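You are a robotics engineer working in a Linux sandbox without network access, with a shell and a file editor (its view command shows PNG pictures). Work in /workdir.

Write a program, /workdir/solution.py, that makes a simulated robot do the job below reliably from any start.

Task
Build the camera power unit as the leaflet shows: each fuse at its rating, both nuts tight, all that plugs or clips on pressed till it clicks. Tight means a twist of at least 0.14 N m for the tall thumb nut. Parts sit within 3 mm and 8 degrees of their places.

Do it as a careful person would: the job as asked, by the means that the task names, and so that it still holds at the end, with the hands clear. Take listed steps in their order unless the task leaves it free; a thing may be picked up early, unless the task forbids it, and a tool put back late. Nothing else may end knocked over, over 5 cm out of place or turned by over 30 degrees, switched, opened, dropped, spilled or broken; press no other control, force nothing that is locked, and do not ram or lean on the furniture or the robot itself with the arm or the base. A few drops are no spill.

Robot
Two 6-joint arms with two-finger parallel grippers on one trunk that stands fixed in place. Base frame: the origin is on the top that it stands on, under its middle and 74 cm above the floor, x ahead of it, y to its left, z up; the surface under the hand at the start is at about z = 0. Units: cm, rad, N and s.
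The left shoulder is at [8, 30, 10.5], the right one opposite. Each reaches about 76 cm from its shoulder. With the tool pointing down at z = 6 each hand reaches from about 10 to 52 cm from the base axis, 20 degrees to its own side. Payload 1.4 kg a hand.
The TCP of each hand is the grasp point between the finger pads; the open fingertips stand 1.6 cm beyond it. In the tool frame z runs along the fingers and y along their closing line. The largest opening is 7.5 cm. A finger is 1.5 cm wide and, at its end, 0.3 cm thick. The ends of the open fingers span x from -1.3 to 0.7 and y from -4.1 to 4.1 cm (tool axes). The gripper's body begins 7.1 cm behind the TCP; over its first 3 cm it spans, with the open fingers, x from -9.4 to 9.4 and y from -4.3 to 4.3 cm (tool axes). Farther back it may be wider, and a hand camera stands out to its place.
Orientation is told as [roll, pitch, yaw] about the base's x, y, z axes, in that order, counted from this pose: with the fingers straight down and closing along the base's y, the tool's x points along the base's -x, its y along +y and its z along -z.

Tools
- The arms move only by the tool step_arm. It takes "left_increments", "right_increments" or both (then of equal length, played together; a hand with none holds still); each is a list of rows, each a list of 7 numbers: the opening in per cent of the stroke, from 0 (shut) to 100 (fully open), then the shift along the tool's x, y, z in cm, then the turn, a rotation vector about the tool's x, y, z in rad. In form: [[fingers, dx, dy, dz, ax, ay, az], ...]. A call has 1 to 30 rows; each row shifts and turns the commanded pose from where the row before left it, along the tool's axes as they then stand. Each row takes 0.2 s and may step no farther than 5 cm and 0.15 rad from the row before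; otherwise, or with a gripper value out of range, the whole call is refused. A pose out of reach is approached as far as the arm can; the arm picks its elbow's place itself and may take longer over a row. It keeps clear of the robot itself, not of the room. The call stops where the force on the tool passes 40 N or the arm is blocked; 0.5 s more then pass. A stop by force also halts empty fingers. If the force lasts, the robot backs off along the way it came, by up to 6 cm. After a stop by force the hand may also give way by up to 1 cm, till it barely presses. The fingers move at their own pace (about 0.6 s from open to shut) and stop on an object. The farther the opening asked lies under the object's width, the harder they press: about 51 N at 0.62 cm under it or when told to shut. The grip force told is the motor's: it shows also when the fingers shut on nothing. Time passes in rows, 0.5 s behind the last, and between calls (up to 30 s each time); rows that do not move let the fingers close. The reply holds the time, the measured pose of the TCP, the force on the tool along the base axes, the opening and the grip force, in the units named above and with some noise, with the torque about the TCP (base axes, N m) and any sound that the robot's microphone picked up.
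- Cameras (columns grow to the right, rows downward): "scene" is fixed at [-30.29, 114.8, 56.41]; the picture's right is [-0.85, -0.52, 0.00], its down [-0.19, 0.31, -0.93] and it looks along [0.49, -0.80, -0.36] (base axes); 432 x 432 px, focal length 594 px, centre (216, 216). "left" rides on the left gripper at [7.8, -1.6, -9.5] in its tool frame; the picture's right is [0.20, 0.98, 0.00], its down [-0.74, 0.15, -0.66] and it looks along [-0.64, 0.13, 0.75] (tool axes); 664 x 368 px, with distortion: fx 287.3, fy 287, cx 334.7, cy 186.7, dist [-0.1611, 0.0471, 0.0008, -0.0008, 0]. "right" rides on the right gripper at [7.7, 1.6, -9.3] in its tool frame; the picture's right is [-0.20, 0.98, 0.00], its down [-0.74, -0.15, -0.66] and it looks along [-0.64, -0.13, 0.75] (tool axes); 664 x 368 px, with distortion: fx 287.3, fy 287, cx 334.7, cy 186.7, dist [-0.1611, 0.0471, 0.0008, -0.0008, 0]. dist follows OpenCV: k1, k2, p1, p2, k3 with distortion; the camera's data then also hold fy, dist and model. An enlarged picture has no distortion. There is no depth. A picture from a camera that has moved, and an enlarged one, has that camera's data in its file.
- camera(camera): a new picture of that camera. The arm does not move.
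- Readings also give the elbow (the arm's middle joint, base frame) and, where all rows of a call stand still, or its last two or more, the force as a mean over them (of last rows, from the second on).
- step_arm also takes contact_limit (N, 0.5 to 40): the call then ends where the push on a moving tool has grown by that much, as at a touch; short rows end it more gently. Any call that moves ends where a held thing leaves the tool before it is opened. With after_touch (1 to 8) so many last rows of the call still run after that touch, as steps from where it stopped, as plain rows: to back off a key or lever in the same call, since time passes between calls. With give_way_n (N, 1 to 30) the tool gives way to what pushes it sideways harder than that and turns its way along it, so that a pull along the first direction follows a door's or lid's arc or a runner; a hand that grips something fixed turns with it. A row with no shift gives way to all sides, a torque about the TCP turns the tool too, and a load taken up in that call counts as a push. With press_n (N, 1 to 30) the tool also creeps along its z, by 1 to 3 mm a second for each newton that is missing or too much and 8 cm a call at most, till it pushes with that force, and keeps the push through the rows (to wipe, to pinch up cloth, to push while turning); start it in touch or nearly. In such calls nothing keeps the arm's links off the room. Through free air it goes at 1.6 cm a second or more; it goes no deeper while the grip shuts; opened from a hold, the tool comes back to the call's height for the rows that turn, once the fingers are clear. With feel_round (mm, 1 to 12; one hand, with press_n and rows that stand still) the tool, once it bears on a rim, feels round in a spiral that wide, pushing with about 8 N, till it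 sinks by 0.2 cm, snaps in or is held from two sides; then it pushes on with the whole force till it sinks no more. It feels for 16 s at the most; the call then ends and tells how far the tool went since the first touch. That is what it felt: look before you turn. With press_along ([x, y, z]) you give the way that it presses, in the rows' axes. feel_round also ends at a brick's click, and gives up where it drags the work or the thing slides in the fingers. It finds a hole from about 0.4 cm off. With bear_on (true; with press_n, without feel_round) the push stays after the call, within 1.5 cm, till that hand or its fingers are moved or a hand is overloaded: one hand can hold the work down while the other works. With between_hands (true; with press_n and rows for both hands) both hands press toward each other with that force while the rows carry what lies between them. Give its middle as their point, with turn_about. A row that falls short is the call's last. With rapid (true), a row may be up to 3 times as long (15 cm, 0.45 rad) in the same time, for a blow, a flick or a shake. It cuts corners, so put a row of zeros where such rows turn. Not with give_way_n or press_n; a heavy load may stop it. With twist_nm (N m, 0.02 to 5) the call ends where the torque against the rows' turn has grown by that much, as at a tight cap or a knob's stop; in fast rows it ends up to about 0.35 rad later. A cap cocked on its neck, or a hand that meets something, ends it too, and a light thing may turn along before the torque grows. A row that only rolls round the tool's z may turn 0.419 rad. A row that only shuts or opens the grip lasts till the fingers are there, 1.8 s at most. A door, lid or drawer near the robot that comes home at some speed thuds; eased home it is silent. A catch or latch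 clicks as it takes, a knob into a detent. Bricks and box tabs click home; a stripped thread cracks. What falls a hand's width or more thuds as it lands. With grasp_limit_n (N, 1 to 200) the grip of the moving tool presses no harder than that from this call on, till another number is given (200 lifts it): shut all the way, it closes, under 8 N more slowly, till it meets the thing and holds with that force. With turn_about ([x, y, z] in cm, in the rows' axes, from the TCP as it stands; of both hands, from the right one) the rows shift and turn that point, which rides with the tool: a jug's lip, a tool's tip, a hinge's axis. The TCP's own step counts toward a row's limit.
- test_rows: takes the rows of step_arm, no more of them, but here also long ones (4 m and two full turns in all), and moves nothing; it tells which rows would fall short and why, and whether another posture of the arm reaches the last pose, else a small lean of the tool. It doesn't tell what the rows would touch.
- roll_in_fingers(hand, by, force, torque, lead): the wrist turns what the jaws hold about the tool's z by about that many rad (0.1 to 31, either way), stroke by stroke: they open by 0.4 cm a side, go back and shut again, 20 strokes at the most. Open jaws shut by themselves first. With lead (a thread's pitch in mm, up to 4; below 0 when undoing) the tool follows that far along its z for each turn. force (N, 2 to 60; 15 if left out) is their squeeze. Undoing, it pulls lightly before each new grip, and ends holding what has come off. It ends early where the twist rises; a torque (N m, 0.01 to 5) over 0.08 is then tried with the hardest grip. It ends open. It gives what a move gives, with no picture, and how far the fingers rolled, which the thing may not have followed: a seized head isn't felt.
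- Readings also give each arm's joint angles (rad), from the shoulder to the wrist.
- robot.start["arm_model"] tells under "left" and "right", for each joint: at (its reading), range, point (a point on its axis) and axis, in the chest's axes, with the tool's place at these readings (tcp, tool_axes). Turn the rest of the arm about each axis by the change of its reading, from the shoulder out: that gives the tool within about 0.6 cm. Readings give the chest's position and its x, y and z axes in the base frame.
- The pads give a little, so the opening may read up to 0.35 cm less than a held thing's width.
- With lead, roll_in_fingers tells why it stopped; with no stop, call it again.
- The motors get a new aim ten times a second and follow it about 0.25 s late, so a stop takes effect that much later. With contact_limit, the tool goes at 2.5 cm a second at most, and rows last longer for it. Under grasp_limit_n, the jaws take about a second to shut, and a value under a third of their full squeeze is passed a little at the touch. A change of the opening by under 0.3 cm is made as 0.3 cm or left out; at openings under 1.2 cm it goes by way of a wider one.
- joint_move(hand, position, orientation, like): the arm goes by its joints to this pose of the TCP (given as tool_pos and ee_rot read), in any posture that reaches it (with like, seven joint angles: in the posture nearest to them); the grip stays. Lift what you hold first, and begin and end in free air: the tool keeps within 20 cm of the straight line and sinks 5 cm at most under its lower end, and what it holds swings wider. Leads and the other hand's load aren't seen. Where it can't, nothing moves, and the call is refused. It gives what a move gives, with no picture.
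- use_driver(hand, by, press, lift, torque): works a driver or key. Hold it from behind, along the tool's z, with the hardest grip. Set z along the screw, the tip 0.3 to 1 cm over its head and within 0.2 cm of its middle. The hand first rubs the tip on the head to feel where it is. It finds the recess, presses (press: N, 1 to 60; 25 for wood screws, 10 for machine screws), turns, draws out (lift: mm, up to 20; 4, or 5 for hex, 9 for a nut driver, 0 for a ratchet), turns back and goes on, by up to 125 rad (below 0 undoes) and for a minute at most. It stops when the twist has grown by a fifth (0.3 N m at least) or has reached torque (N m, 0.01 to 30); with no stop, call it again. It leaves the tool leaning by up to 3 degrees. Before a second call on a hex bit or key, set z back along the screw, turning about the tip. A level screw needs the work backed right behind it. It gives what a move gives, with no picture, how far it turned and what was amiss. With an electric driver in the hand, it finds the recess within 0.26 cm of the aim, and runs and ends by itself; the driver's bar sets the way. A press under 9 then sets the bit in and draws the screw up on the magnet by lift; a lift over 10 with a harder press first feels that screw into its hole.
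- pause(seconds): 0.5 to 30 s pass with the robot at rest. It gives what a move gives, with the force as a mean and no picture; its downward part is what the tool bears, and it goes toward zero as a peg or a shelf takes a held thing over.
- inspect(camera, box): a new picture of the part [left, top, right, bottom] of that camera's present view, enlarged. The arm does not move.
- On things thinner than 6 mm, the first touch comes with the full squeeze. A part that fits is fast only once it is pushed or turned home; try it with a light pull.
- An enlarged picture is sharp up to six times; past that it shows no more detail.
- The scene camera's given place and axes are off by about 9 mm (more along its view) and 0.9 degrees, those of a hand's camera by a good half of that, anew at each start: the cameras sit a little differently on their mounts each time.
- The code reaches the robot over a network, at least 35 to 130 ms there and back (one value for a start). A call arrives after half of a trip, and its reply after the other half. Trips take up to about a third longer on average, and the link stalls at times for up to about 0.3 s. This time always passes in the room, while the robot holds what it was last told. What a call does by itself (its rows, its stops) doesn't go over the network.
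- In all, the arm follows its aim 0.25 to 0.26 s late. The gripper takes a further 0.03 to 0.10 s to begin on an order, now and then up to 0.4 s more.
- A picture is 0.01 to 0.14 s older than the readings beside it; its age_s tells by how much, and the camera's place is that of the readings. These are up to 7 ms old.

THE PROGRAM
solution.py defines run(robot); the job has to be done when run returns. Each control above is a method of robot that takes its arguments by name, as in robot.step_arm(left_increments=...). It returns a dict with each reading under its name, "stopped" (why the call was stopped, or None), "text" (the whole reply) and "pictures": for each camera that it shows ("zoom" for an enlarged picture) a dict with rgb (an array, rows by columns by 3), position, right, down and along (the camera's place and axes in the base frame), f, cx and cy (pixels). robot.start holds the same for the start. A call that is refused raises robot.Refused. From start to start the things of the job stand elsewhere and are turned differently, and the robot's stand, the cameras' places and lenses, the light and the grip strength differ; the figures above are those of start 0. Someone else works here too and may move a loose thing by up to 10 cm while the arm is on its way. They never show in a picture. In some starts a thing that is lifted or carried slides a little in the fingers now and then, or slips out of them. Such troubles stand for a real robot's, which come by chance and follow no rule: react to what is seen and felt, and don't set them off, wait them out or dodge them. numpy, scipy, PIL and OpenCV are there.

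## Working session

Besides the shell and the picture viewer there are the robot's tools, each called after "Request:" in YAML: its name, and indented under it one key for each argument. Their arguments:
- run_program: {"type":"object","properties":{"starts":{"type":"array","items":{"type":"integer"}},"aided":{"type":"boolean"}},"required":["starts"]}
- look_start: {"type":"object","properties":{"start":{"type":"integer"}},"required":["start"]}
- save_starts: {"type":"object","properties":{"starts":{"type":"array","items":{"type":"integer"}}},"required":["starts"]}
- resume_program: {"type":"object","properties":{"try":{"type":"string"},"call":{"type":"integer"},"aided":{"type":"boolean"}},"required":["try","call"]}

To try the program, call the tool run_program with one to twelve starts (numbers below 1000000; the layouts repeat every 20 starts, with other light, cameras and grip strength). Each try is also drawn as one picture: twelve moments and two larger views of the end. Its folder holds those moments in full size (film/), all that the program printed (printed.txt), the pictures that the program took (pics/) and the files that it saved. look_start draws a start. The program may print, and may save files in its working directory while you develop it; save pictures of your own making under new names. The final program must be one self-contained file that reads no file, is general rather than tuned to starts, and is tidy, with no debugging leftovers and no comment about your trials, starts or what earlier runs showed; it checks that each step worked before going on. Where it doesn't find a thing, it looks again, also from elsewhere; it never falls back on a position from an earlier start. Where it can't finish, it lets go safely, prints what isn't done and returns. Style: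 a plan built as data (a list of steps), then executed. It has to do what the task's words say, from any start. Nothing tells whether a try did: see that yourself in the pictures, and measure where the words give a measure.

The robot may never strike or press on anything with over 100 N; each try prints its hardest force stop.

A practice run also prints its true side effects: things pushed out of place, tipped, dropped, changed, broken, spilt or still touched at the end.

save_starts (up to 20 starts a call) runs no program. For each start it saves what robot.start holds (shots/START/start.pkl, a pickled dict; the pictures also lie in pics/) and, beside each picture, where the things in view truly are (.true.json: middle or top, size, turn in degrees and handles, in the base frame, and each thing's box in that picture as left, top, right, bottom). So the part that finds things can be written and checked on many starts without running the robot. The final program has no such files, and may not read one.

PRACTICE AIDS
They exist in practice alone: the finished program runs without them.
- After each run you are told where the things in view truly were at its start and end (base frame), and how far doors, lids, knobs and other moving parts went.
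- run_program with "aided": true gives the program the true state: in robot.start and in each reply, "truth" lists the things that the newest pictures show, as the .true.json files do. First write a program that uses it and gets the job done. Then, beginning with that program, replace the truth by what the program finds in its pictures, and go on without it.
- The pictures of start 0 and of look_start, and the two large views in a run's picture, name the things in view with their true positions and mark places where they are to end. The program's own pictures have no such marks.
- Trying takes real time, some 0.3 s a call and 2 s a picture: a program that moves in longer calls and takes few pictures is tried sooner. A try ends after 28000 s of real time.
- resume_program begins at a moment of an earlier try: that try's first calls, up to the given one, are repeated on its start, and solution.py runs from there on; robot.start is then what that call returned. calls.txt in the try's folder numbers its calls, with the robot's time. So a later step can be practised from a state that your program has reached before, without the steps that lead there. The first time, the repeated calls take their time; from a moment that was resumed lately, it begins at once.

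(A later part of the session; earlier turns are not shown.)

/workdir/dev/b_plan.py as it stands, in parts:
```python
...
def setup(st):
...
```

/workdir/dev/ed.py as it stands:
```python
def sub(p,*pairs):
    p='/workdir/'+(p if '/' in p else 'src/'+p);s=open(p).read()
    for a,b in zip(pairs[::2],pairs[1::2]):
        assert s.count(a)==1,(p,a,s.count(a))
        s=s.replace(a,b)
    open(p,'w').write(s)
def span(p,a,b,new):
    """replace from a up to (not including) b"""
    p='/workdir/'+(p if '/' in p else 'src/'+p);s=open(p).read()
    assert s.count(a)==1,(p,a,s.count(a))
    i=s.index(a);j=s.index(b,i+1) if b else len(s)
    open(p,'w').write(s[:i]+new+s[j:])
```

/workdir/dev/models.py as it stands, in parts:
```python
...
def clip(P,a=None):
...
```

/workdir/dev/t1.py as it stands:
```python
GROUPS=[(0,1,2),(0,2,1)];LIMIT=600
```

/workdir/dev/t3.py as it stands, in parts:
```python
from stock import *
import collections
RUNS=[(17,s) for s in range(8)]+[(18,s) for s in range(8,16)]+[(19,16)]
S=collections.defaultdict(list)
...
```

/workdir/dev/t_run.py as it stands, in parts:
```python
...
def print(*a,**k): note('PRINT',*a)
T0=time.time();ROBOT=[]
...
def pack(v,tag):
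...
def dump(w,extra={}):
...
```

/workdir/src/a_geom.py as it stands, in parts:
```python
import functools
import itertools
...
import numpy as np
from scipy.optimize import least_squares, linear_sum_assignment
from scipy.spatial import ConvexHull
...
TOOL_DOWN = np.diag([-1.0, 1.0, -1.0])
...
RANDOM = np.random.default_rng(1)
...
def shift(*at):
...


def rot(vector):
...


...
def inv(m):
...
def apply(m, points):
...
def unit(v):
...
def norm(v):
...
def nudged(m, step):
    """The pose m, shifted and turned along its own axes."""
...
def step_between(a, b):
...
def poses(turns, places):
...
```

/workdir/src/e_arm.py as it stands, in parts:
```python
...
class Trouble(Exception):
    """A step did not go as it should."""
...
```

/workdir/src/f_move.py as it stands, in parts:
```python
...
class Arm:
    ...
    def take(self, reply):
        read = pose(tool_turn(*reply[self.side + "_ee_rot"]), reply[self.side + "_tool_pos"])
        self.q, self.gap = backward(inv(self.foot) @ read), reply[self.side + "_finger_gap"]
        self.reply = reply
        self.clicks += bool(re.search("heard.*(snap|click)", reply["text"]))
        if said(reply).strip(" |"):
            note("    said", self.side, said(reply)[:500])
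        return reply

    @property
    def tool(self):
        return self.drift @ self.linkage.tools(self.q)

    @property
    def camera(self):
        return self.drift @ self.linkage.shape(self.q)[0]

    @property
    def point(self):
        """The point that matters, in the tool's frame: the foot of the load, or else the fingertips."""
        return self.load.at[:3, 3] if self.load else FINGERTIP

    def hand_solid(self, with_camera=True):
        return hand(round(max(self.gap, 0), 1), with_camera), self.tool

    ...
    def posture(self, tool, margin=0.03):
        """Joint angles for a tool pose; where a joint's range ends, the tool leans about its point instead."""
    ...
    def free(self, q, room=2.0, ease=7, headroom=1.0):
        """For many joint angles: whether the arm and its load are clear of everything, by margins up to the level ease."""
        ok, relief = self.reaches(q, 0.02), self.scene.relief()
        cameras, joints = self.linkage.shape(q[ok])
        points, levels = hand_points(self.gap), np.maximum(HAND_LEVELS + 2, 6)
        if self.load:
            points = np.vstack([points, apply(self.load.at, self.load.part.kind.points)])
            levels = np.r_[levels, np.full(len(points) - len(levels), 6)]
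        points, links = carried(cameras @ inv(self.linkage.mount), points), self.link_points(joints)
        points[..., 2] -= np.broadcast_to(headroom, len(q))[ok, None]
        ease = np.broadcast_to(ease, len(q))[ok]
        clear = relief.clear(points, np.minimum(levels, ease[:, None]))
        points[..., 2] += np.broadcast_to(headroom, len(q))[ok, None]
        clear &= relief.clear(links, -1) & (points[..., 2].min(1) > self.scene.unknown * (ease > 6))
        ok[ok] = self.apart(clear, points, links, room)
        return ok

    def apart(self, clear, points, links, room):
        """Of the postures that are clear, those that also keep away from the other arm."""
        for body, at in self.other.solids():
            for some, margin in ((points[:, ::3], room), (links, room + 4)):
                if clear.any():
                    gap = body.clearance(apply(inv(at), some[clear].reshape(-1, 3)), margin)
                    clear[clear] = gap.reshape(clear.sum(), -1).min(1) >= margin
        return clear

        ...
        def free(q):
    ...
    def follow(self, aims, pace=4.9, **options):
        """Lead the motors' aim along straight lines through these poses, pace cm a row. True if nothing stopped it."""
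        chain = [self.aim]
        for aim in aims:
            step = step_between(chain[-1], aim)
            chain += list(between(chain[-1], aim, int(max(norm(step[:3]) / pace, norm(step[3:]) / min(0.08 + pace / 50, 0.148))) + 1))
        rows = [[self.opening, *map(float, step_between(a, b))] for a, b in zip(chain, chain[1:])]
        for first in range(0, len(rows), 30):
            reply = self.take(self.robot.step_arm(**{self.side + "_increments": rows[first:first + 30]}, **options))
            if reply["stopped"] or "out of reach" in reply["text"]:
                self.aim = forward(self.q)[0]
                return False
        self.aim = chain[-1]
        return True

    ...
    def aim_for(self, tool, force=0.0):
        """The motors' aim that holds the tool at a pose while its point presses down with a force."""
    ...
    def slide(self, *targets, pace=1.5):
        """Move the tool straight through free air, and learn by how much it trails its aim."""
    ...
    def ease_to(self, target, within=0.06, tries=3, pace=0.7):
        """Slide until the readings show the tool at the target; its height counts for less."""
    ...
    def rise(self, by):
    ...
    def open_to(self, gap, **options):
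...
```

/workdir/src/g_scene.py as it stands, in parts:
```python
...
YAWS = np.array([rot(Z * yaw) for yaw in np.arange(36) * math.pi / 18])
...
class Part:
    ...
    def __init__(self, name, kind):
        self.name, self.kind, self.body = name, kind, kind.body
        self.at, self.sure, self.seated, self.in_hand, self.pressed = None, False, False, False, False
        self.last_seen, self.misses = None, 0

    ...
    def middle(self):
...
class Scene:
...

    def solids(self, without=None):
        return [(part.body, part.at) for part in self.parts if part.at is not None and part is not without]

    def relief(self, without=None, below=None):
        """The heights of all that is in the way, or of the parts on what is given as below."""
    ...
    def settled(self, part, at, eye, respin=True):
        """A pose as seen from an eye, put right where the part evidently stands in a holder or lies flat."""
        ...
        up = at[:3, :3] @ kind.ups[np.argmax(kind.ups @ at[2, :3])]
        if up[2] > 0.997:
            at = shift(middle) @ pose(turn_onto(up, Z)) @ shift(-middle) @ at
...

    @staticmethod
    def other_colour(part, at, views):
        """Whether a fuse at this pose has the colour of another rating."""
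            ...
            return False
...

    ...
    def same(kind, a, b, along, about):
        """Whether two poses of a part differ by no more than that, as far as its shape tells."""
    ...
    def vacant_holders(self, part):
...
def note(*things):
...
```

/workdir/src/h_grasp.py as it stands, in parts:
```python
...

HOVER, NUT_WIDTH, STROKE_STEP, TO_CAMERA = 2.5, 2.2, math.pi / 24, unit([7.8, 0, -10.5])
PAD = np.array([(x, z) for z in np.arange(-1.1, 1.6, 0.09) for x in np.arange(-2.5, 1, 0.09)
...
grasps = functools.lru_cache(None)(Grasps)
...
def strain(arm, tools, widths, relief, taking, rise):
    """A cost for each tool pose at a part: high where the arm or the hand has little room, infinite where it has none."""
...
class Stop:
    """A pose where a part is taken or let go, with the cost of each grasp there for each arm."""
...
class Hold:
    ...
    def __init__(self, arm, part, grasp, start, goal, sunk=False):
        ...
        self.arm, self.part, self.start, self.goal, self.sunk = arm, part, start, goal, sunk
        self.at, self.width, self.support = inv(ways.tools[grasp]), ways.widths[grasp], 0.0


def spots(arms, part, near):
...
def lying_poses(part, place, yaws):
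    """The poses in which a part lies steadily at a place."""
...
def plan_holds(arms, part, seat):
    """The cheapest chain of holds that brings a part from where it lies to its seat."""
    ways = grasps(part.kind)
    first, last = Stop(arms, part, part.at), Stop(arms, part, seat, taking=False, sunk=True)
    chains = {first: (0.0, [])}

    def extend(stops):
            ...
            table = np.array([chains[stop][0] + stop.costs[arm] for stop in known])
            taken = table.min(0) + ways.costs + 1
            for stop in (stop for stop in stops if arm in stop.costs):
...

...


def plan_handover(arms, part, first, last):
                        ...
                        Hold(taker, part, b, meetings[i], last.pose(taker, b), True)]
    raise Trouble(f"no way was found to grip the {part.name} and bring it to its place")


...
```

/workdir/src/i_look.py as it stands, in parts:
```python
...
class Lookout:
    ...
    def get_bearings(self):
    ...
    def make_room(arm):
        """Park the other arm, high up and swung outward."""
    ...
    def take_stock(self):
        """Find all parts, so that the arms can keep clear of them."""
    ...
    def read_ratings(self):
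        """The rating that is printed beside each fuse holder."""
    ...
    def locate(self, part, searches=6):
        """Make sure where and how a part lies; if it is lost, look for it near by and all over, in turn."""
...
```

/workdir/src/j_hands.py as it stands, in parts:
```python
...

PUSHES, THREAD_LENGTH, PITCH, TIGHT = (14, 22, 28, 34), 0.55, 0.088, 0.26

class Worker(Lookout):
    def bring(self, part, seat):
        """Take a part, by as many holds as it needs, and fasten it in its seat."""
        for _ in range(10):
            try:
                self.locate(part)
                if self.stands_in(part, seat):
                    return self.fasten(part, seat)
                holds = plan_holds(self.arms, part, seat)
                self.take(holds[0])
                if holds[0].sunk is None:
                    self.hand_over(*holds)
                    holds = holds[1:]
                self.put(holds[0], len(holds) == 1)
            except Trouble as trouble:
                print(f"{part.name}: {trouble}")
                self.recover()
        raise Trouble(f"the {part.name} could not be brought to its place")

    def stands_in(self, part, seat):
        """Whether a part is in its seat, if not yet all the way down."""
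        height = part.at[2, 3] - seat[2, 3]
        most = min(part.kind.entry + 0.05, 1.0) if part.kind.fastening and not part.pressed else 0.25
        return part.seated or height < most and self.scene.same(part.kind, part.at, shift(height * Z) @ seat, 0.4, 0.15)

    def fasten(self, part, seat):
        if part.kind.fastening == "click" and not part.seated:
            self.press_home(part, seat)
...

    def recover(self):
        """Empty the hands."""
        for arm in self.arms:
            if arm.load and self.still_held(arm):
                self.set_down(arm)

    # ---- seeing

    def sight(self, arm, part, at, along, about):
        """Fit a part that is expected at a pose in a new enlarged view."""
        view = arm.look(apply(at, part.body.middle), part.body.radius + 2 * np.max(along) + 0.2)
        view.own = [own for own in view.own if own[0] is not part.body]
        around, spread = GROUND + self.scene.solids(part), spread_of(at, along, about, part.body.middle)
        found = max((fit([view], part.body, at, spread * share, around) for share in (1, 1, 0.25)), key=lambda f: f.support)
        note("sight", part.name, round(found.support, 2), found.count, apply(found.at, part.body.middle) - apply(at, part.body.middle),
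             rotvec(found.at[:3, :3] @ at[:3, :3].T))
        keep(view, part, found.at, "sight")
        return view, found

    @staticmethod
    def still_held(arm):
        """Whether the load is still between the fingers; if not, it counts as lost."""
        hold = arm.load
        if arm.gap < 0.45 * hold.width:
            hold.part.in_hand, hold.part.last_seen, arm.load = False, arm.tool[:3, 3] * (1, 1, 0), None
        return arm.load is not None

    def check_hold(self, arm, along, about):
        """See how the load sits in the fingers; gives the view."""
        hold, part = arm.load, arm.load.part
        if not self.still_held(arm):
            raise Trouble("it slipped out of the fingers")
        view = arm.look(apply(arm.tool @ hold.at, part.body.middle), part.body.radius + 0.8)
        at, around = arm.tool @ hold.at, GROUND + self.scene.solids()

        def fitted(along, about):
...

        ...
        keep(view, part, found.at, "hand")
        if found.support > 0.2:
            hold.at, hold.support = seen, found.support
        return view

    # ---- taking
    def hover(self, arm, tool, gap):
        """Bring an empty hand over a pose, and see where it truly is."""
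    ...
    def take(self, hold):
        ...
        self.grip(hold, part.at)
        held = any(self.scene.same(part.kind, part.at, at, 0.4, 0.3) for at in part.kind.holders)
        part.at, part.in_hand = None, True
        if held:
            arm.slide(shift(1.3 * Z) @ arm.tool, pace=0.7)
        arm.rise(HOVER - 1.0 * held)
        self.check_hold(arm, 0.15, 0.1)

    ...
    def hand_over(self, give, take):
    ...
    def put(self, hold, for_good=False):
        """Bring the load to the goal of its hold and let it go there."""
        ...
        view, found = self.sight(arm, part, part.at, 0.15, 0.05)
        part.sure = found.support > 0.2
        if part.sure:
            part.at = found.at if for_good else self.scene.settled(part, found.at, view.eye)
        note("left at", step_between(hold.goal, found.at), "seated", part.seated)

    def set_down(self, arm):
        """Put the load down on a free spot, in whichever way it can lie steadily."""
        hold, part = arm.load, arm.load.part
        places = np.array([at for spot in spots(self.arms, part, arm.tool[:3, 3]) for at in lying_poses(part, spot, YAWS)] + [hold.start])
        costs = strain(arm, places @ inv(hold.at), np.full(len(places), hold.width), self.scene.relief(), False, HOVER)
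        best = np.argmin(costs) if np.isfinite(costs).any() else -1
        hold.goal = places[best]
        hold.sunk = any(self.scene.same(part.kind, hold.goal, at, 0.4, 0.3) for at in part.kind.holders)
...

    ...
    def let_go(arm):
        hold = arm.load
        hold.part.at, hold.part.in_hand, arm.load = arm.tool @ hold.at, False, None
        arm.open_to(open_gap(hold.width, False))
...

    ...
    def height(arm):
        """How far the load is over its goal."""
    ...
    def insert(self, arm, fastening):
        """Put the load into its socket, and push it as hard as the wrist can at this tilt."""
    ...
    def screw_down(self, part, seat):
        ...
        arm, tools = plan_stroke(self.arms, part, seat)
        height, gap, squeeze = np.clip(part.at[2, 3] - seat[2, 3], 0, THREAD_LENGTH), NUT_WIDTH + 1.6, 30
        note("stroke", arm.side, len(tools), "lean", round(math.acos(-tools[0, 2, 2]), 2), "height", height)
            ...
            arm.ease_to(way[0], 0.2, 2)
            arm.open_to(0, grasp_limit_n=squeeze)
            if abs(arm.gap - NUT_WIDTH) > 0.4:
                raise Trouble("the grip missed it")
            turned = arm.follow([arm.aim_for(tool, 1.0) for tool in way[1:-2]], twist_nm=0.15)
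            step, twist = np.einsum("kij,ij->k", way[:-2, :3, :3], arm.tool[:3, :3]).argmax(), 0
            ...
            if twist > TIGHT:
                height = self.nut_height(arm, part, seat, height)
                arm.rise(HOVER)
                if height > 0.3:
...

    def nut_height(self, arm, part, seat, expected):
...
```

```bash
cd /workdir/dev; python3 - <<'E'
from ed import *
sub('a_geom.py','import functools','import contextlib\nimport functools','from scipy.optimize import least_squares, linear_sum_assignment','from scipy.optimize import least_squares')
# ---- arm
sub('f_move.py','ok[ok] = self.apart(clear, points, links, room)','ok[ok] = self.apart(clear, points, links, room, np.minimum(ease / 6, 1))',
'def apart(self, clear, points, links, room):','def apart(self, clear, points, links, room, share):',
'''.min(1) >= margin
''','''.min(1) >= margin - room * (1 - share[clear])
''',
'''            reply = self.take(self.robot.step_arm(**{self.side + "_increments": rows[first:first + 30]}, **options))
''','''            try:
                reply = self.take(self.robot.step_arm(**{self.side + "_increments": rows[first:first + 30]}, **options))
            except self.robot.Refused as refusal:
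                self.aim = chain[first]
                raise Trouble(f"a move was refused: {refusal}") from refusal
''')
# ---- planner
sub('h_grasp.py','''        self.at, self.width, self.support = inv(ways.tools[grasp]), ways.widths[grasp], 0.0
''','''        self.at, self.width, self.support = inv(ways.tools[grasp]), ways.widths[grasp], 0.0
        self.similar = np.einsum("kij,ij->k", ways.tools[:, :3, :3], ways.tools[grasp, :3, :3]) > 2.85
''','taken = table.min(0) + ways.costs + 1','taken = table.min(0) + ways.costs + part.shunned + 1',
'''    """The cheapest chain of holds that brings a part from where it lies to its seat."""
    ways = grasps(part.kind)
    first, last = Stop(arms, part, part.at), Stop(arms, part, seat, taking=False, sunk=True)
''','''    """The cheapest chain of holds that brings a part from where it lies to its seat; empty if there is none."""
    ways = grasps(part.kind)
    first, last = Stop(arms, part, part.at), Stop(arms, part, seat, taking=False, sunk=True)
    if not any(np.isfinite(costs).any() for costs in first.costs.values()):
        return []
''','''    raise Trouble(f"no way was found to grip the {part.name} and bring it to its place")
''','''    return []


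def plan_shove(arms, part):
    """The arm and the way of its shut fingertips that shoves or drags a part to where it has more room."""
    scene, points, lengths = arms[0].scene, apply(part.at, part.kind.points), np.arange(0, 4.6, 0.25)
    under, over, shoves = scene.relief(part), scene.relief(), []
    for heading in YAWS[:, :, 0]:
        moved = points + lengths[:, None, None] * heading
        ground = under.height(moved)
        bump = np.maximum(ground - moved[..., 2], 0).max(1)
        clutter = np.mean([np.minimum(under.height(moved, level) - ground.min(1, keepdims=True), 2) for level in (5, 6, 7)], (0, 2))
        clutter += 0.03 * lengths + 9 * (np.maximum.accumulate(bump) > bump[0] + 0.06) + 9 * (lengths < 1)
        length, cost = lengths[clutter.argmin()], clutter.min() + RANDOM.uniform(0, 0.1 * part.misses)
        behind = part.middle + heading * (((points - part.middle) @ heading).min() - 0.75)
        behind[2] = max(under.height(behind, 5) + 0.1, points[:, 2].min()) + 0.1
        on_top = np.r_[part.middle[:2], over.height(part.middle, 3)]
        shoves += [(cost, behind, heading, length + 0.4, False)] * int(behind[2] < points[:, 2].max() - 0.25)
        shoves += [(cost + DRAG_COST, on_top, heading, length, True)]
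    for cost, tip, heading, length, dragging in sorted(shoves, key=lambda shove: shove[0]):
        facing = [rot(Z * (math.atan2(heading[1], heading[0]) + yaw)) for yaw in np.arange(-9, 9) * math.pi / 9
                  if dragging or abs(math.cos(yaw)) < 0.6]
        turns = np.array([turn @ rot(Y * lean) @ TOOL_DOWN for turn in facing for lean in (0, -0.25, 0.25, -0.5, 0.5)])
        tools = poses(turns, tip + Z * 0.6 * np.abs(turns[:, 2, :1]) - turns @ FINGERTIP)
        stages = [(over, (0.3 + 0.2 * dragging) * Z)] + [(under, share * length * heading + 0.2 * Z) for share in (0.3, 0.65, 1)]
        costs = {arm: sum(strain(arm, shift(by) @ tools, np.full(len(tools), -0.5), relief, False, HOVER) for relief, by in stages)
                 + 8 * np.abs(turns[:, 2, 0]) for arm in arms}
        arm = min(costs, key=lambda arm: costs[arm].min())
        if cost < 9 and np.isfinite(costs[arm].min()):
            note("shove", part.name, part.middle, round(cost, 2), heading * length, dragging, arm.side)
            return arm, tools[costs[arm].argmin()], heading * length, dragging
    raise Trouble("there is no room to grip it or to shove it")
''','HOVER, NUT_WIDTH,','DRAG_COST = 0.1\nHOVER, NUT_WIDTH,')
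sub('g_scene.py','self.last_seen, self.misses = None, 0','self.last_seen, self.misses, self.shunned = None, 0, 0.0')
# ---- worker
span('j_hands.py','    def bring','    def stands_in','''    def bring(self, part, seat):
        """Take a part, by as many holds as it needs, and fasten it in its seat."""
        for _ in range(TRIES):
            holds = []
            try:
                self.locate(part)
                if self.stands_in(part, seat):
                    return self.fasten(part, seat)
                holds = plan_holds(self.arms, part, seat) if part.misses % 4 < 3 else []
                if not holds:
                    part.misses += 1
                    self.shove(part)
                    continue
                self.take(holds[0])
                if holds[0].sunk is None:
                    self.hand_over(*holds)
                    holds = holds[1:]
                self.put(holds[0], len(holds) == 1)
            except Trouble as trouble:
                print(f"{part.name}: {trouble}")
                self.recover()
                part.sure, part.misses = False, part.misses + 1
                part.shunned += 0.3 * holds[0].similar if holds else 0
        raise Trouble(f"the {part.name} could not be brought to its place")

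''')
span('j_hands.py','    def recover','    # ---- seeing','''    def recover(self):
        """Lift the hands clear and empty them."""
        for arm in self.arms:
            if not (arm.load and self.still_held(arm)) and arm.opening == 0 and arm.gap > 0.2:
                arm.open_to(arm.gap + 0.8)
            self.lift_clear(arm)
        for arm in self.arms:
            for _ in range(4):
                if arm.load and self.still_held(arm):
                    with contextlib.suppress(Trouble):
                        self.set_down(arm)
                    self.lift_clear(arm)

    @staticmethod
    def lift_clear(arm):
        for _ in range(3):
            if not arm.free(arm.posture(arm.tool)[None], 0.0, 5, 0.3)[0]:
                arm.rise(1.5)

    def shove(self, part):
        """Move a part that lies too cramped to be gripped."""
        arm, tool, way, dragging = plan_shove(self.arms, part)
        self.hover(arm, shift(Z * np.ptp(apply(part.at, part.body.corners)[:, 2]) * (not dragging)) @ tool, 0)
        found = self.sight(arm, part, part.at, 0.15, 0.03)[1]
        if found.support > 0.2:
            tool = shift((apply(found.at, part.body.middle) - part.middle) * (1, 1, 0)) @ tool
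        arm.slide(shift(0.9 * Z) @ tool)
        arm.ease_to(shift(0.15 * dragging * Z) @ tool, 0.08)
        part.at, part.sure = shift(way * (1 - 0.4 / norm(way))) @ part.at, False
        tools = [shift(share * way - 0.1 * dragging * Z) @ tool for share in (0, 0, 0.25, 0.5, 0.75, 1)]
        arm.follow([arm.aim_for(tool, 3.0 * dragging) for tool in tools], 0.3, contact_limit=15)
        note("shoved", step_between(tools[-1], arm.tool), arm.reply[arm.side + "_ft_force"])
        arm.slide(shift(-0.2 * unit(way) * (not dragging) + 0.2 * Z) @ arm.tool, shift(HOVER * Z) @ arm.tool)

''')
sub('j_hands.py','PUSHES, THREAD_LENGTH, PITCH, TIGHT = (14, 22, 28, 34), 0.55, 0.088, 0.26','TRIES, PUSHES, THREAD_LENGTH, PITCH, TIGHT = 30, (14, 22, 28, 34), 0.55, 0.088, 0.25',
'''        held = any(self.scene.same(part.kind, part.at, at, 0.4, 0.3) for at in part.kind.holders)
        part.at, part.in_hand = None, True
        if held:
            arm.slide(shift(1.3 * Z) @ arm.tool, pace=0.7)
        arm.rise(HOVER - 1.0 * held)
''','''        upright, part.at = part.at[2, 2] > 0.95, None
        if upright:
            arm.slide(shift((part.kind.entry + 0.5) * Z) @ arm.tool, pace=0.7)
        arm.rise(HOVER - 1.0 * upright)
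''','hold.part.in_hand, hold.part.last_seen, arm.load = False, arm.tool[:3, 3] * (1, 1, 0), None','hold.part.last_seen, arm.load = arm.tool[:3, 3] * (1, 1, 0), None',
'hold.part.at, hold.part.in_hand, arm.load = arm.tool @ hold.at, False, None','hold.part.at, arm.load = arm.tool @ hold.at, None',
'''        part.sure = found.support > 0.2
        if part.sure:
            part.at = found.at if for_good else self.scene.settled(part, found.at, view.eye)
''','''        if found.support > 0.2:
            part.at = found.at if for_good else self.scene.settled(part, found.at, view.eye)
        part.sure = part.seated or found.support > 0.2 and not (for_good and kind.fastening is None)
''','''for at in lying_poses(part, spot, YAWS)] + [hold.start])''','''for at in lying_poses(part, spot, YAWS)]
                          + part.scene_holders + [hold.start] * int(hold.start[2, 3] < 8))'''.replace('part.scene_holders','self.scene.vacant_holders(part)'),
'''        best = np.argmin(costs) if np.isfinite(costs).any() else -1
''','''        best = np.argmin(costs + RANDOM.uniform(0, 0.3, len(costs))) if np.isfinite(costs).any() else -1
''')
sub('g_scene.py','self.at, self.sure, self.seated, self.in_hand, self.pressed = None, False, False, False, False','self.at, self.sure, self.seated, self.pressed = None, False, False, False')
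span('j_hands.py','            turned = arm.follow([arm.aim_for(tool, 1.0)','                height = self.nut_height(arm, part, seat, height)\n                arm.rise','''            turned = arm.follow([arm.aim_for(tool, 1.0) for tool in way[1:-3]], twist_nm=0.15)
            step, twists = np.einsum("kij,ij->k", way[:-3, :3, :3], arm.tool[:3, :3]).argmax(), [0, 0]
            note("  stroke", stroke, turned, step, step_between(way[step], arm.tool)[:3], arm.twist, round(height, 2))
            if (not turned or arm.twist > 0.7 * TIGHT) and arm.gap > NUT_WIDTH - 0.4:
                arm.open_to(0, grasp_limit_n=200)
                for k, step in enumerate((step + 2, step + 3)):
                    arm.follow([arm.aim_for(way[step])] * 3, 0.3)
                    twists[k] = arm.twist
                note("  twist", twists)
            arm.open_to(gap)
            if np.mean(twists) > TIGHT:
''')
sub('j_hands.py','height, gap, squeeze = np.clip(part.at[2, 3] - seat[2, 3], 0, THREAD_LENGTH), NUT_WIDTH + 1.6, 30','height, gap = np.clip(part.at[2, 3] - seat[2, 3], 0, THREAD_LENGTH), NUT_WIDTH + 1.6','grasp_limit_n=squeeze)\n            if abs','grasp_limit_n=30)\n            if abs')
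sub('f_move.py','''    def hand_solid(''','''    @property
    def twist(self):
        """The torque against a clockwise turn about the vertical."""
        return self.reply[self.side + "_ft_torque"][2]

    def hand_solid(''')
open('/workdir/src/k_job.py','w').write('''# ======================================================================== the job

Step = collections.namedtuple("Step", "part seat")


def make_plan(ratings):
    """The steps of the leaflet in their order: which part goes to which seat in the chassis."""
    return [Step("supply module", (4.6, 5.7, FLOOR_TOP)),
            *(Step("thumb nut", (x, y, FLOOR_TOP + 0.2)) for x, y in STUDS),
            Step("relay", (-5.5, -3.8, 2.9)),
            Step("buzzer", (-1.4, -3.8, 2.9)),
            Step("tamper contact", (5.0, -4.0, 2.4)),
            *(Step(f"{amps} A fuse", (FUSE_X, y, 3.3)) for amps, y in zip(ratings, ROW_Y)),
            Step("fuse guard", (FUSE_X, 5.1, PCB_TOP)),
            *(Step("terminal block", (TERMINAL_X, y, 3.0)) for y in ROW_Y),
            Step("battery", (0.0, -9.4, FLOOR_TOP)),
            Step("battery clip", (0.0, -9.4, 6.68))]


def run(robot):
    worker, plan = Worker(robot), None
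    try:
        worker.get_bearings()
        worker.take_stock()
        plan = make_plan(worker.read_ratings())
        while plan:
            worker.bring(worker.scene.loose(plan[0].part), shift(plan[0].seat))
            print(f"{plan.pop(0).part}: in place")
    except Trouble as trouble:
        print(f"Stopped: {trouble}. Not done:", ", ".join(step.part for step in plan) if plan else "all of the job")
    worker.withdraw()
''')
sub('a_geom.py','import contextlib','import collections\nimport contextlib')
sub('g_scene.py','''    def solids(self, without=None):''','''    def loose(self, name):
        return next(part for part in self.parts if part.name == name and not part.seated)

    def solids(self, without=None):''')
sub('j_hands.py','''    @staticmethod
    def lift_clear''','''    def withdraw(self):
        """Leave the work, with empty hands."""
        for arm in self.arms:
            with contextlib.suppress(Trouble):
                self.recover()
                self.make_room(arm)

    @staticmethod
    def lift_clear''')
E
grep -n "least_squares\|linear_sum" ../src/*.py | head; cat build.py; grep -n -B2 -A28 'terminal' ../runs/018_start13/log.txt | grep -A40 '=====' | tail -60 | cut -c1-150
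```

```text
../src/a_geom.py:10:from scipy.optimize import least_squares
import glob,sys
def source(skip=()):
    return '\n\n'.join(open(f).read() for f in sorted(glob.glob('/workdir/src/*.py')) if not any(s in f for s in skip))
if __name__=='__main__':
    extra=''.join('\n\n'+open(f).read() for f in sys.argv[1:])
    open('/workdir/solution.py','w').write(source()+extra)
176:[ 374 529] plan terminal block ((5.91), ['right', 'left'])
177-[ 390 539] anchor right 0.37 388 [0.05 0.08 0.04 0. 0. 0. ]
178:[ 390 539] sight terminal block 0.52 609 [-0.01 -0.02 0.04] [-0.01 0. -0.02]
179-[ 392 541] at part [-0.06 -0.03 -0.01 -0. -0. 0.01] [0.0, 3.9, 1.5]
180-[ 393 542] gripped 1.57 1.64 53.1
181:[ 394 544] in hand terminal block 0.42 472 [-0.05 0. -0.02] [0.02 0. 0.02] gap 1.55
182-[ 401 552] anchor right 0.45 979 [ 0.05 -0.08 0.04 0. 0. 0. ]
183:[ 402 553] in hand terminal block 0.53 408 [ 0. -0. 0.] [-0. -0. 0.] gap 1.54
184-[ 402 554] line up 0.32 433 [ 0.03 -0. 0.03] miss [ 0.31 -0.14 1.64] [-0.01 -0. -0.01]
185:[ 404 556] in hand terminal block 0.51 408 [ 0. 0.01 -0. ] [-0.01 0. -0. ] gap 1.54
186-[ 404 556] line up 0.34 412 [-0.01 0.01 0.05] miss [ 0.15 -0.14 1.03] [-0.01 0. -0. ]
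187:[ 406 559] in hand terminal block 0.52 414 [-0. -0. -0.] [ 0. -0. -0.] gap 1.54
188-[ 406 559] line up 0.38 428 [ 0.02 -0.02 -0.01] miss [ 0.13 -0.01 1.25] [0. 0. 0.]
189:[ 408 562] in hand terminal block 0.52 411 [-0. 0. -0.] [-0. -0. -0.] gap 1.54
190-[ 408 562] line up 0.4 393 [-0.03 0.01 -0.01] miss [ 0.1 -0.06 1.21] [-0. 0. 0.]
191-[ 410 563] bear 0.36 0 0.0 -> [ 0.04 -0. 0.54 0. -0. 0. ] [0.6, 3.6, 0.4]
192-[ 411 566] bear -0.31 0 0.0 -> [ 0. -0.07 0.53 -0. -0. 0. ] [0.3, 6.7, 1.6]
193-[ 414 570] bear 0.03 0 0.3 -> [ 0.06 -0.24 0.7 -0.01 0.01 -0. ] [0.5, 6.7, 1.0]
--
245:[ 489 688] ===== terminal block call 325
246-[ 493 692] anchor left 0.5 381 [ 0.07 0.06 0.1 -0. 0. 0. ]
247:[ 493 693] examine terminal block [(1.47), (1.0), (0.85)] [(1.52), (0.95), (0.84)] 0.67 0.68
248:[ 493 702] plan terminal block ((7.85), ['left', 'right', 'left'])
249-[ 503 709] anchor left 0.5 307 [ 0. -0.06 -0. -0. -0. -0. ]
250:[ 503 709] sight terminal block 0.58 612 [ 0.04 0.03 -0.05] [-0.01 -0. -0.02]
251-[ 507 711] at part [ 0.07 -0.01 -0.05 0. -0. 0. ] [-0.7, -0.4, 0.0]
252-[ 508 712] gripped 1.56 1.64 53.1
253:[ 509 714] in hand terminal block 0.5 517 [ 0. -0.01 0.03] [ 0.01 -0.01 0. ] gap 1.56
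254-[ 515 721] anchor left 0.53 353 [-0.04 0.01 0.02 -0. 0. -0. ]
255:[ 515 722] in hand terminal block 0.52 520 [ 0.01 -0. -0.02] [0. 0.01 0. ] gap 1.55
256:[ 521 727] sight terminal block 0.51 759 [ 0.02 0.08 -0.06] [ 0. -0.01 0.01]
257-[ 521 727] left at [ 0.04 0.04 -0.02 0.01 -0.01 0. ] seated False
258:[ 521 732] plan terminal block ((5.94), ['right', 'left'])
259-[ 536 742] anchor right 0.38 385 [ 0.01 0.03 0.05 0. -0. 0. ]
260:[ 536 743] sight terminal block 0.55 614 [-0.05 -0.05 0.03] [-0.01 0. -0.01]
261-[ 540 745] at part [-0.02 0.01 -0.05 0. -0. 0.01] [-0.3, 1.1, 0.3]
262-[ 541 746] gripped 1.54 1.64 52.9
263:[ 542 748] in hand terminal block 0.48 408 [ 0.02 -0.02 -0.02] [0.02 0.01 0.02] gap 1.54
264-[ 549 756] anchor right 0.45 949 [ 0.05 -0.06 0.04 0. 0. 0. ]
265:[ 550 758] in hand terminal block 0.57 421 [0.07 0.02 0.06] [-0.02 0.08 -0. ] gap 1.54
266-[ 550 758] line up 0.33 432 [0.02 0.02 0.03] miss [ 0.33 -0.08 1.59] [-0.02 -0.07 -0. ]
267:[ 552 761] in hand terminal block 0.55 421 [ 0.03 -0. 0.03] [ 0. 0.04 -0. ] gap 1.54
268-[ 552 761] line up 0.42 377 [ 0.16 -0.08 0.01] miss [-0.06 0.04 1.16] [ 0. -0.04 0.01]
269-[ 554 764] bear 0.31 0 0.0 -> [ 0.22 -0.06 0.77 -0. -0. 0. ] [-1.0, -4.6, -0.2]
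270-[ 557 769] bear 0.27 0 0.3 -> [ 0.02 -0.09 0.18 -0. -0. -0. ] [0.9, 4.5, 0.1]
271-[ 558 771] bear 0.18 2 0.0 -> [ 0.02 -0.07 -0.03 -0. -0.01 -0. ] [0.6, 5.5, 1.6]
272:[ 558 772] in hand terminal block 0.62 343 [-0.02 0. 0.02] [-0. -0.01 -0. ] gap 1.54
273-[ 558 772] stands at [-0.19 0.04 0.09 0. -0.02 -0. ]
274:[ 563 777] sight terminal block 0.0 215 [-0. 0.07 0.05] [-0. -0. 0.]
275-[ 563 777] left at [-0.18 -0.02 0.14 0.01 -0.01 -0. ] seated False
276-[ 563 778] FAILED 130, in travel
277- if not self.command(forward(np.array(postures))[0]):
278- ~~~~~~~~~~~~^^^^^^^^^^^^^^^^^^^^^^^^^^^^^^^^
279- File "solution.py", line 1110, in command
280- reply = self.take(self.robot.step_arm(**{self.side + "_increments": rows}, **options))
281- ~~~~~~~~~~~~~~~~~~~^^^^^^^^^^^^^^^^^^^^^^^^^^^^^^^^^^^^^^^^^^^^^^^^
282- File "solution.py", line 2176, in call
283- r=getattr(s.r,name)(**k);s.n+=1;s.add(r);return r
```

```bash
cd /workdir/dev; grep -n "least_squares" ../src/*.py | wc -l; python3 - <<'E'
from ed import *
sub('a_geom.py','from scipy.optimize import least_squares\n','')
E
grep -n "least_squares\|linear_sum" ../src/*.py
cat > /tmp/a.py <<'E'
import sys;sys.path.insert(0,'/workdir/dev')
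from b_plan import *
import sol
sol.note=print
for st,name in [(3,'10 A fuse'),(3,'5 A fuse'),(9,'buzzer'),(11,'3 A fuse'),(11,'5 A fuse'),(8,'thumb nut'),(6,'5 A fuse'),(12,'supply module')]:
    w=setup(st);p=[p for p in w.scene.parts if p.name==name][0];t=time.time()
    try: arm,tool,way,drag=plan_shove(w.arms,p);print(st,round(time.time()-t,1),tool[:3,2],apply(tool,FINGERTIP))
    except Trouble as e: print(st,name,e,time.time()-t)
E
python3 /tmp/a.py
cat > t_full.py <<'E'
exec_=None
NAMES={'supply module':MODULE,'standby block battery':BATTERY,'purple blade fuse':FUSES[3],'red blade fuse':FUSES[10],'grey blade fuse':FUSES[2],'orange blade fuse':FUSES[5],
 'terminal block':TERMINAL,'fuse guard':GUARD,'plug-in relay':RELAY,'round buzzer':BUZZER,'tamper contact':TAMPER,'tall thumb nut':NUT,'battery clip':CLIP}
class Spy:
    def __init__(s,robot):
        s.r=robot;s.start=robot.start;s.Refused=robot.Refused;s.things=[];s.now=[];s.n=0;s.add(robot.start)
    def add(s,reply):
        if reply.get('truth'): s.now=reply['truth']
        for t in reply.get('truth') or []:
            c=np.array(t.get('centre',t.get('top',[0,0,0])))
            s.things=[u for u in s.things if u['name']!=t['name'] or (t['name'] in('terminal block','tall thumb nut') and norm(np.array(u['centre'])-c)>0.5)]+[t]
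    def __getattr__(s,name):
        def call(**k):
            r=getattr(s.r,name)(**k);s.n+=1;s.add(r);return r
        return call
def to_bench(w):
    off=np.mean([nudged(a.linkage.foot,a.linkage.errors[:6])@inv(a.foot) for a in w.arms],0)[:3,3]
    return np.array([min((-26.5,-31.5,-36.5),key=lambda x:abs(x-off[0])),min((2,-3,-8),key=lambda x:abs(x-off[1])),0])
_keep=keep
def keep(view,part,at,tag):
    w=ROBOT[0];T=[t for t in w.robot.now if NAMES.get(t['name']) is part.kind]
    if T:
        e=[apply(at,part.body.middle)-np.array(t['centre'])-to_bench(w) for t in T];k=np.argmin(np.linalg.norm(e,axis=1))
        if norm(e[k])>0.3: note('   OFF',tag,e[k],'tilt',T[k].get('tilt'))
    if tag!='hand' or len(KEPT)%3==0: _keep(view,part,at,tag)
    del KEPT[:-250]
_note=note
def note(*a):
    if a[0]=='survey': EXTRA.setdefault('survey',[pack(v,'survey') for v in a[2]]);a=a[:2]
    _note(*a)
EXTRA={}
def run(robot):
    spy=Spy(robot);w=Worker(spy);ROBOT.append(w);w.limit=time.time()+1500;summary=[]
    try:
        w.get_bearings();w.take_stock();EXTRA.update(stock=[p.at for p in w.scene.parts],truth=list(spy.things),off=to_bench(w))
        for p in w.scene.parts:
            e=[norm(p.middle-np.array(t['centre'])-to_bench(w)) for t in spy.things if NAMES.get(t['name']) is p.kind and p.at is not None]
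            if min(e,default=9)>0.8: note('STOCK wrong',p.name,None if p.at is None else p.middle);summary.append('stock:'+p.name)
        plan=make_plan(w.read_ratings())
        for i,step in enumerate(plan):
            if i in SKIP: continue
            part=w.scene.loose(step.part);note('=====',step.part,'call',spy.n);w.limit=time.time()+LIMIT;t=time.time()
            try: w.bring(part,shift(step.seat));note('OK',step.part,part.misses,round(time.time()-t));summary+=[f'{step.part}*{part.misses}']*(part.misses>0)
            except Exception as e:
                note('FAILED',step.part,e if isinstance(e,(Trouble,TimeoutError)) else traceback.format_exc()[-700:]);part.seated=True;w.recover()
                if any(a.load for a in w.arms) or time.time()-T0>TOTAL: break
        w.withdraw();note('DONE',*summary)
    except Exception: note('FAILED',traceback.format_exc()[-700:])
    finally: dump(w,EXTRA)
_loc=Worker.locate
def locate(self,part,*a):
    if time.time()>self.limit: raise TimeoutError('limit')
    _loc(self,part,*a)
Worker.locate=locate
_screw=Worker.screw_down
Worker.screw_down=lambda s,part,seat: _screw(s,part,seat) if SCREW(s) else None
E
echo 'SKIP=();LIMIT=600;TOTAL=4500;SCREW=lambda w: to_bench(w)[1]==-8' > t1.py; cd ..; python3 dev/build.py dev/t_run.py dev/t_full.py dev/t1.py; python3 -m pyflakes solution.py 2>/dev/null | head
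```

```text
1
shove 10 A fuse [ 0.761 38.772  0.56 ] 0.03 [-1.072  0.9    0.   ] False left
3 0.1 [ 0.24   0.415 -0.878] [ 2.243 37.528  0.488]
shove 5 A fuse [-8.782 26.968  1.197] 0.16 [-1.2    2.078  0.   ] False left
3 0.1 [ 0.19   0.159 -0.969] [-7.74  25.162  1.268]
shove buzzer [  5.45  -38.632   1.456] 0.12 [-3.841 -0.677  0.   ] False right
9 0.1 [ 0.159 -0.19  -0.969] [  7.488 -38.273   0.348]
shove 3 A fuse [-2.649 29.536  1.197] 0.34 [-0.625 -1.083  0.   ] True left
11 0.1 [ 0.  0. -1.] [-2.649 29.536  1.447]
shove 5 A fuse [-2.441 31.76   1.197] 0.34 [-0.964  1.149  0.   ] True left
11 0.1 [ 0.  0. -1.] [-2.441 31.76   1.447]
shove thumb nut [ 9.08  18.444  1.857] 0.04 [1.221 1.455 0.   ] False left
8 0.1 [ 0.  0. -1.] [ 7.228 16.237  2.223]
shove 5 A fuse [ 0.71  29.619  1.232] 0.18 [2.5 0.  0. ] True left
6 0.1 [ 0.  0. -1.] [ 0.71  29.619  1.519]
shove supply module [16.897 29.137  2.225] 0.3 [4.9 0.  0. ] False left
12 0.1 [ 0.  0. -1.] [10.347 29.137  1.12 ]
```

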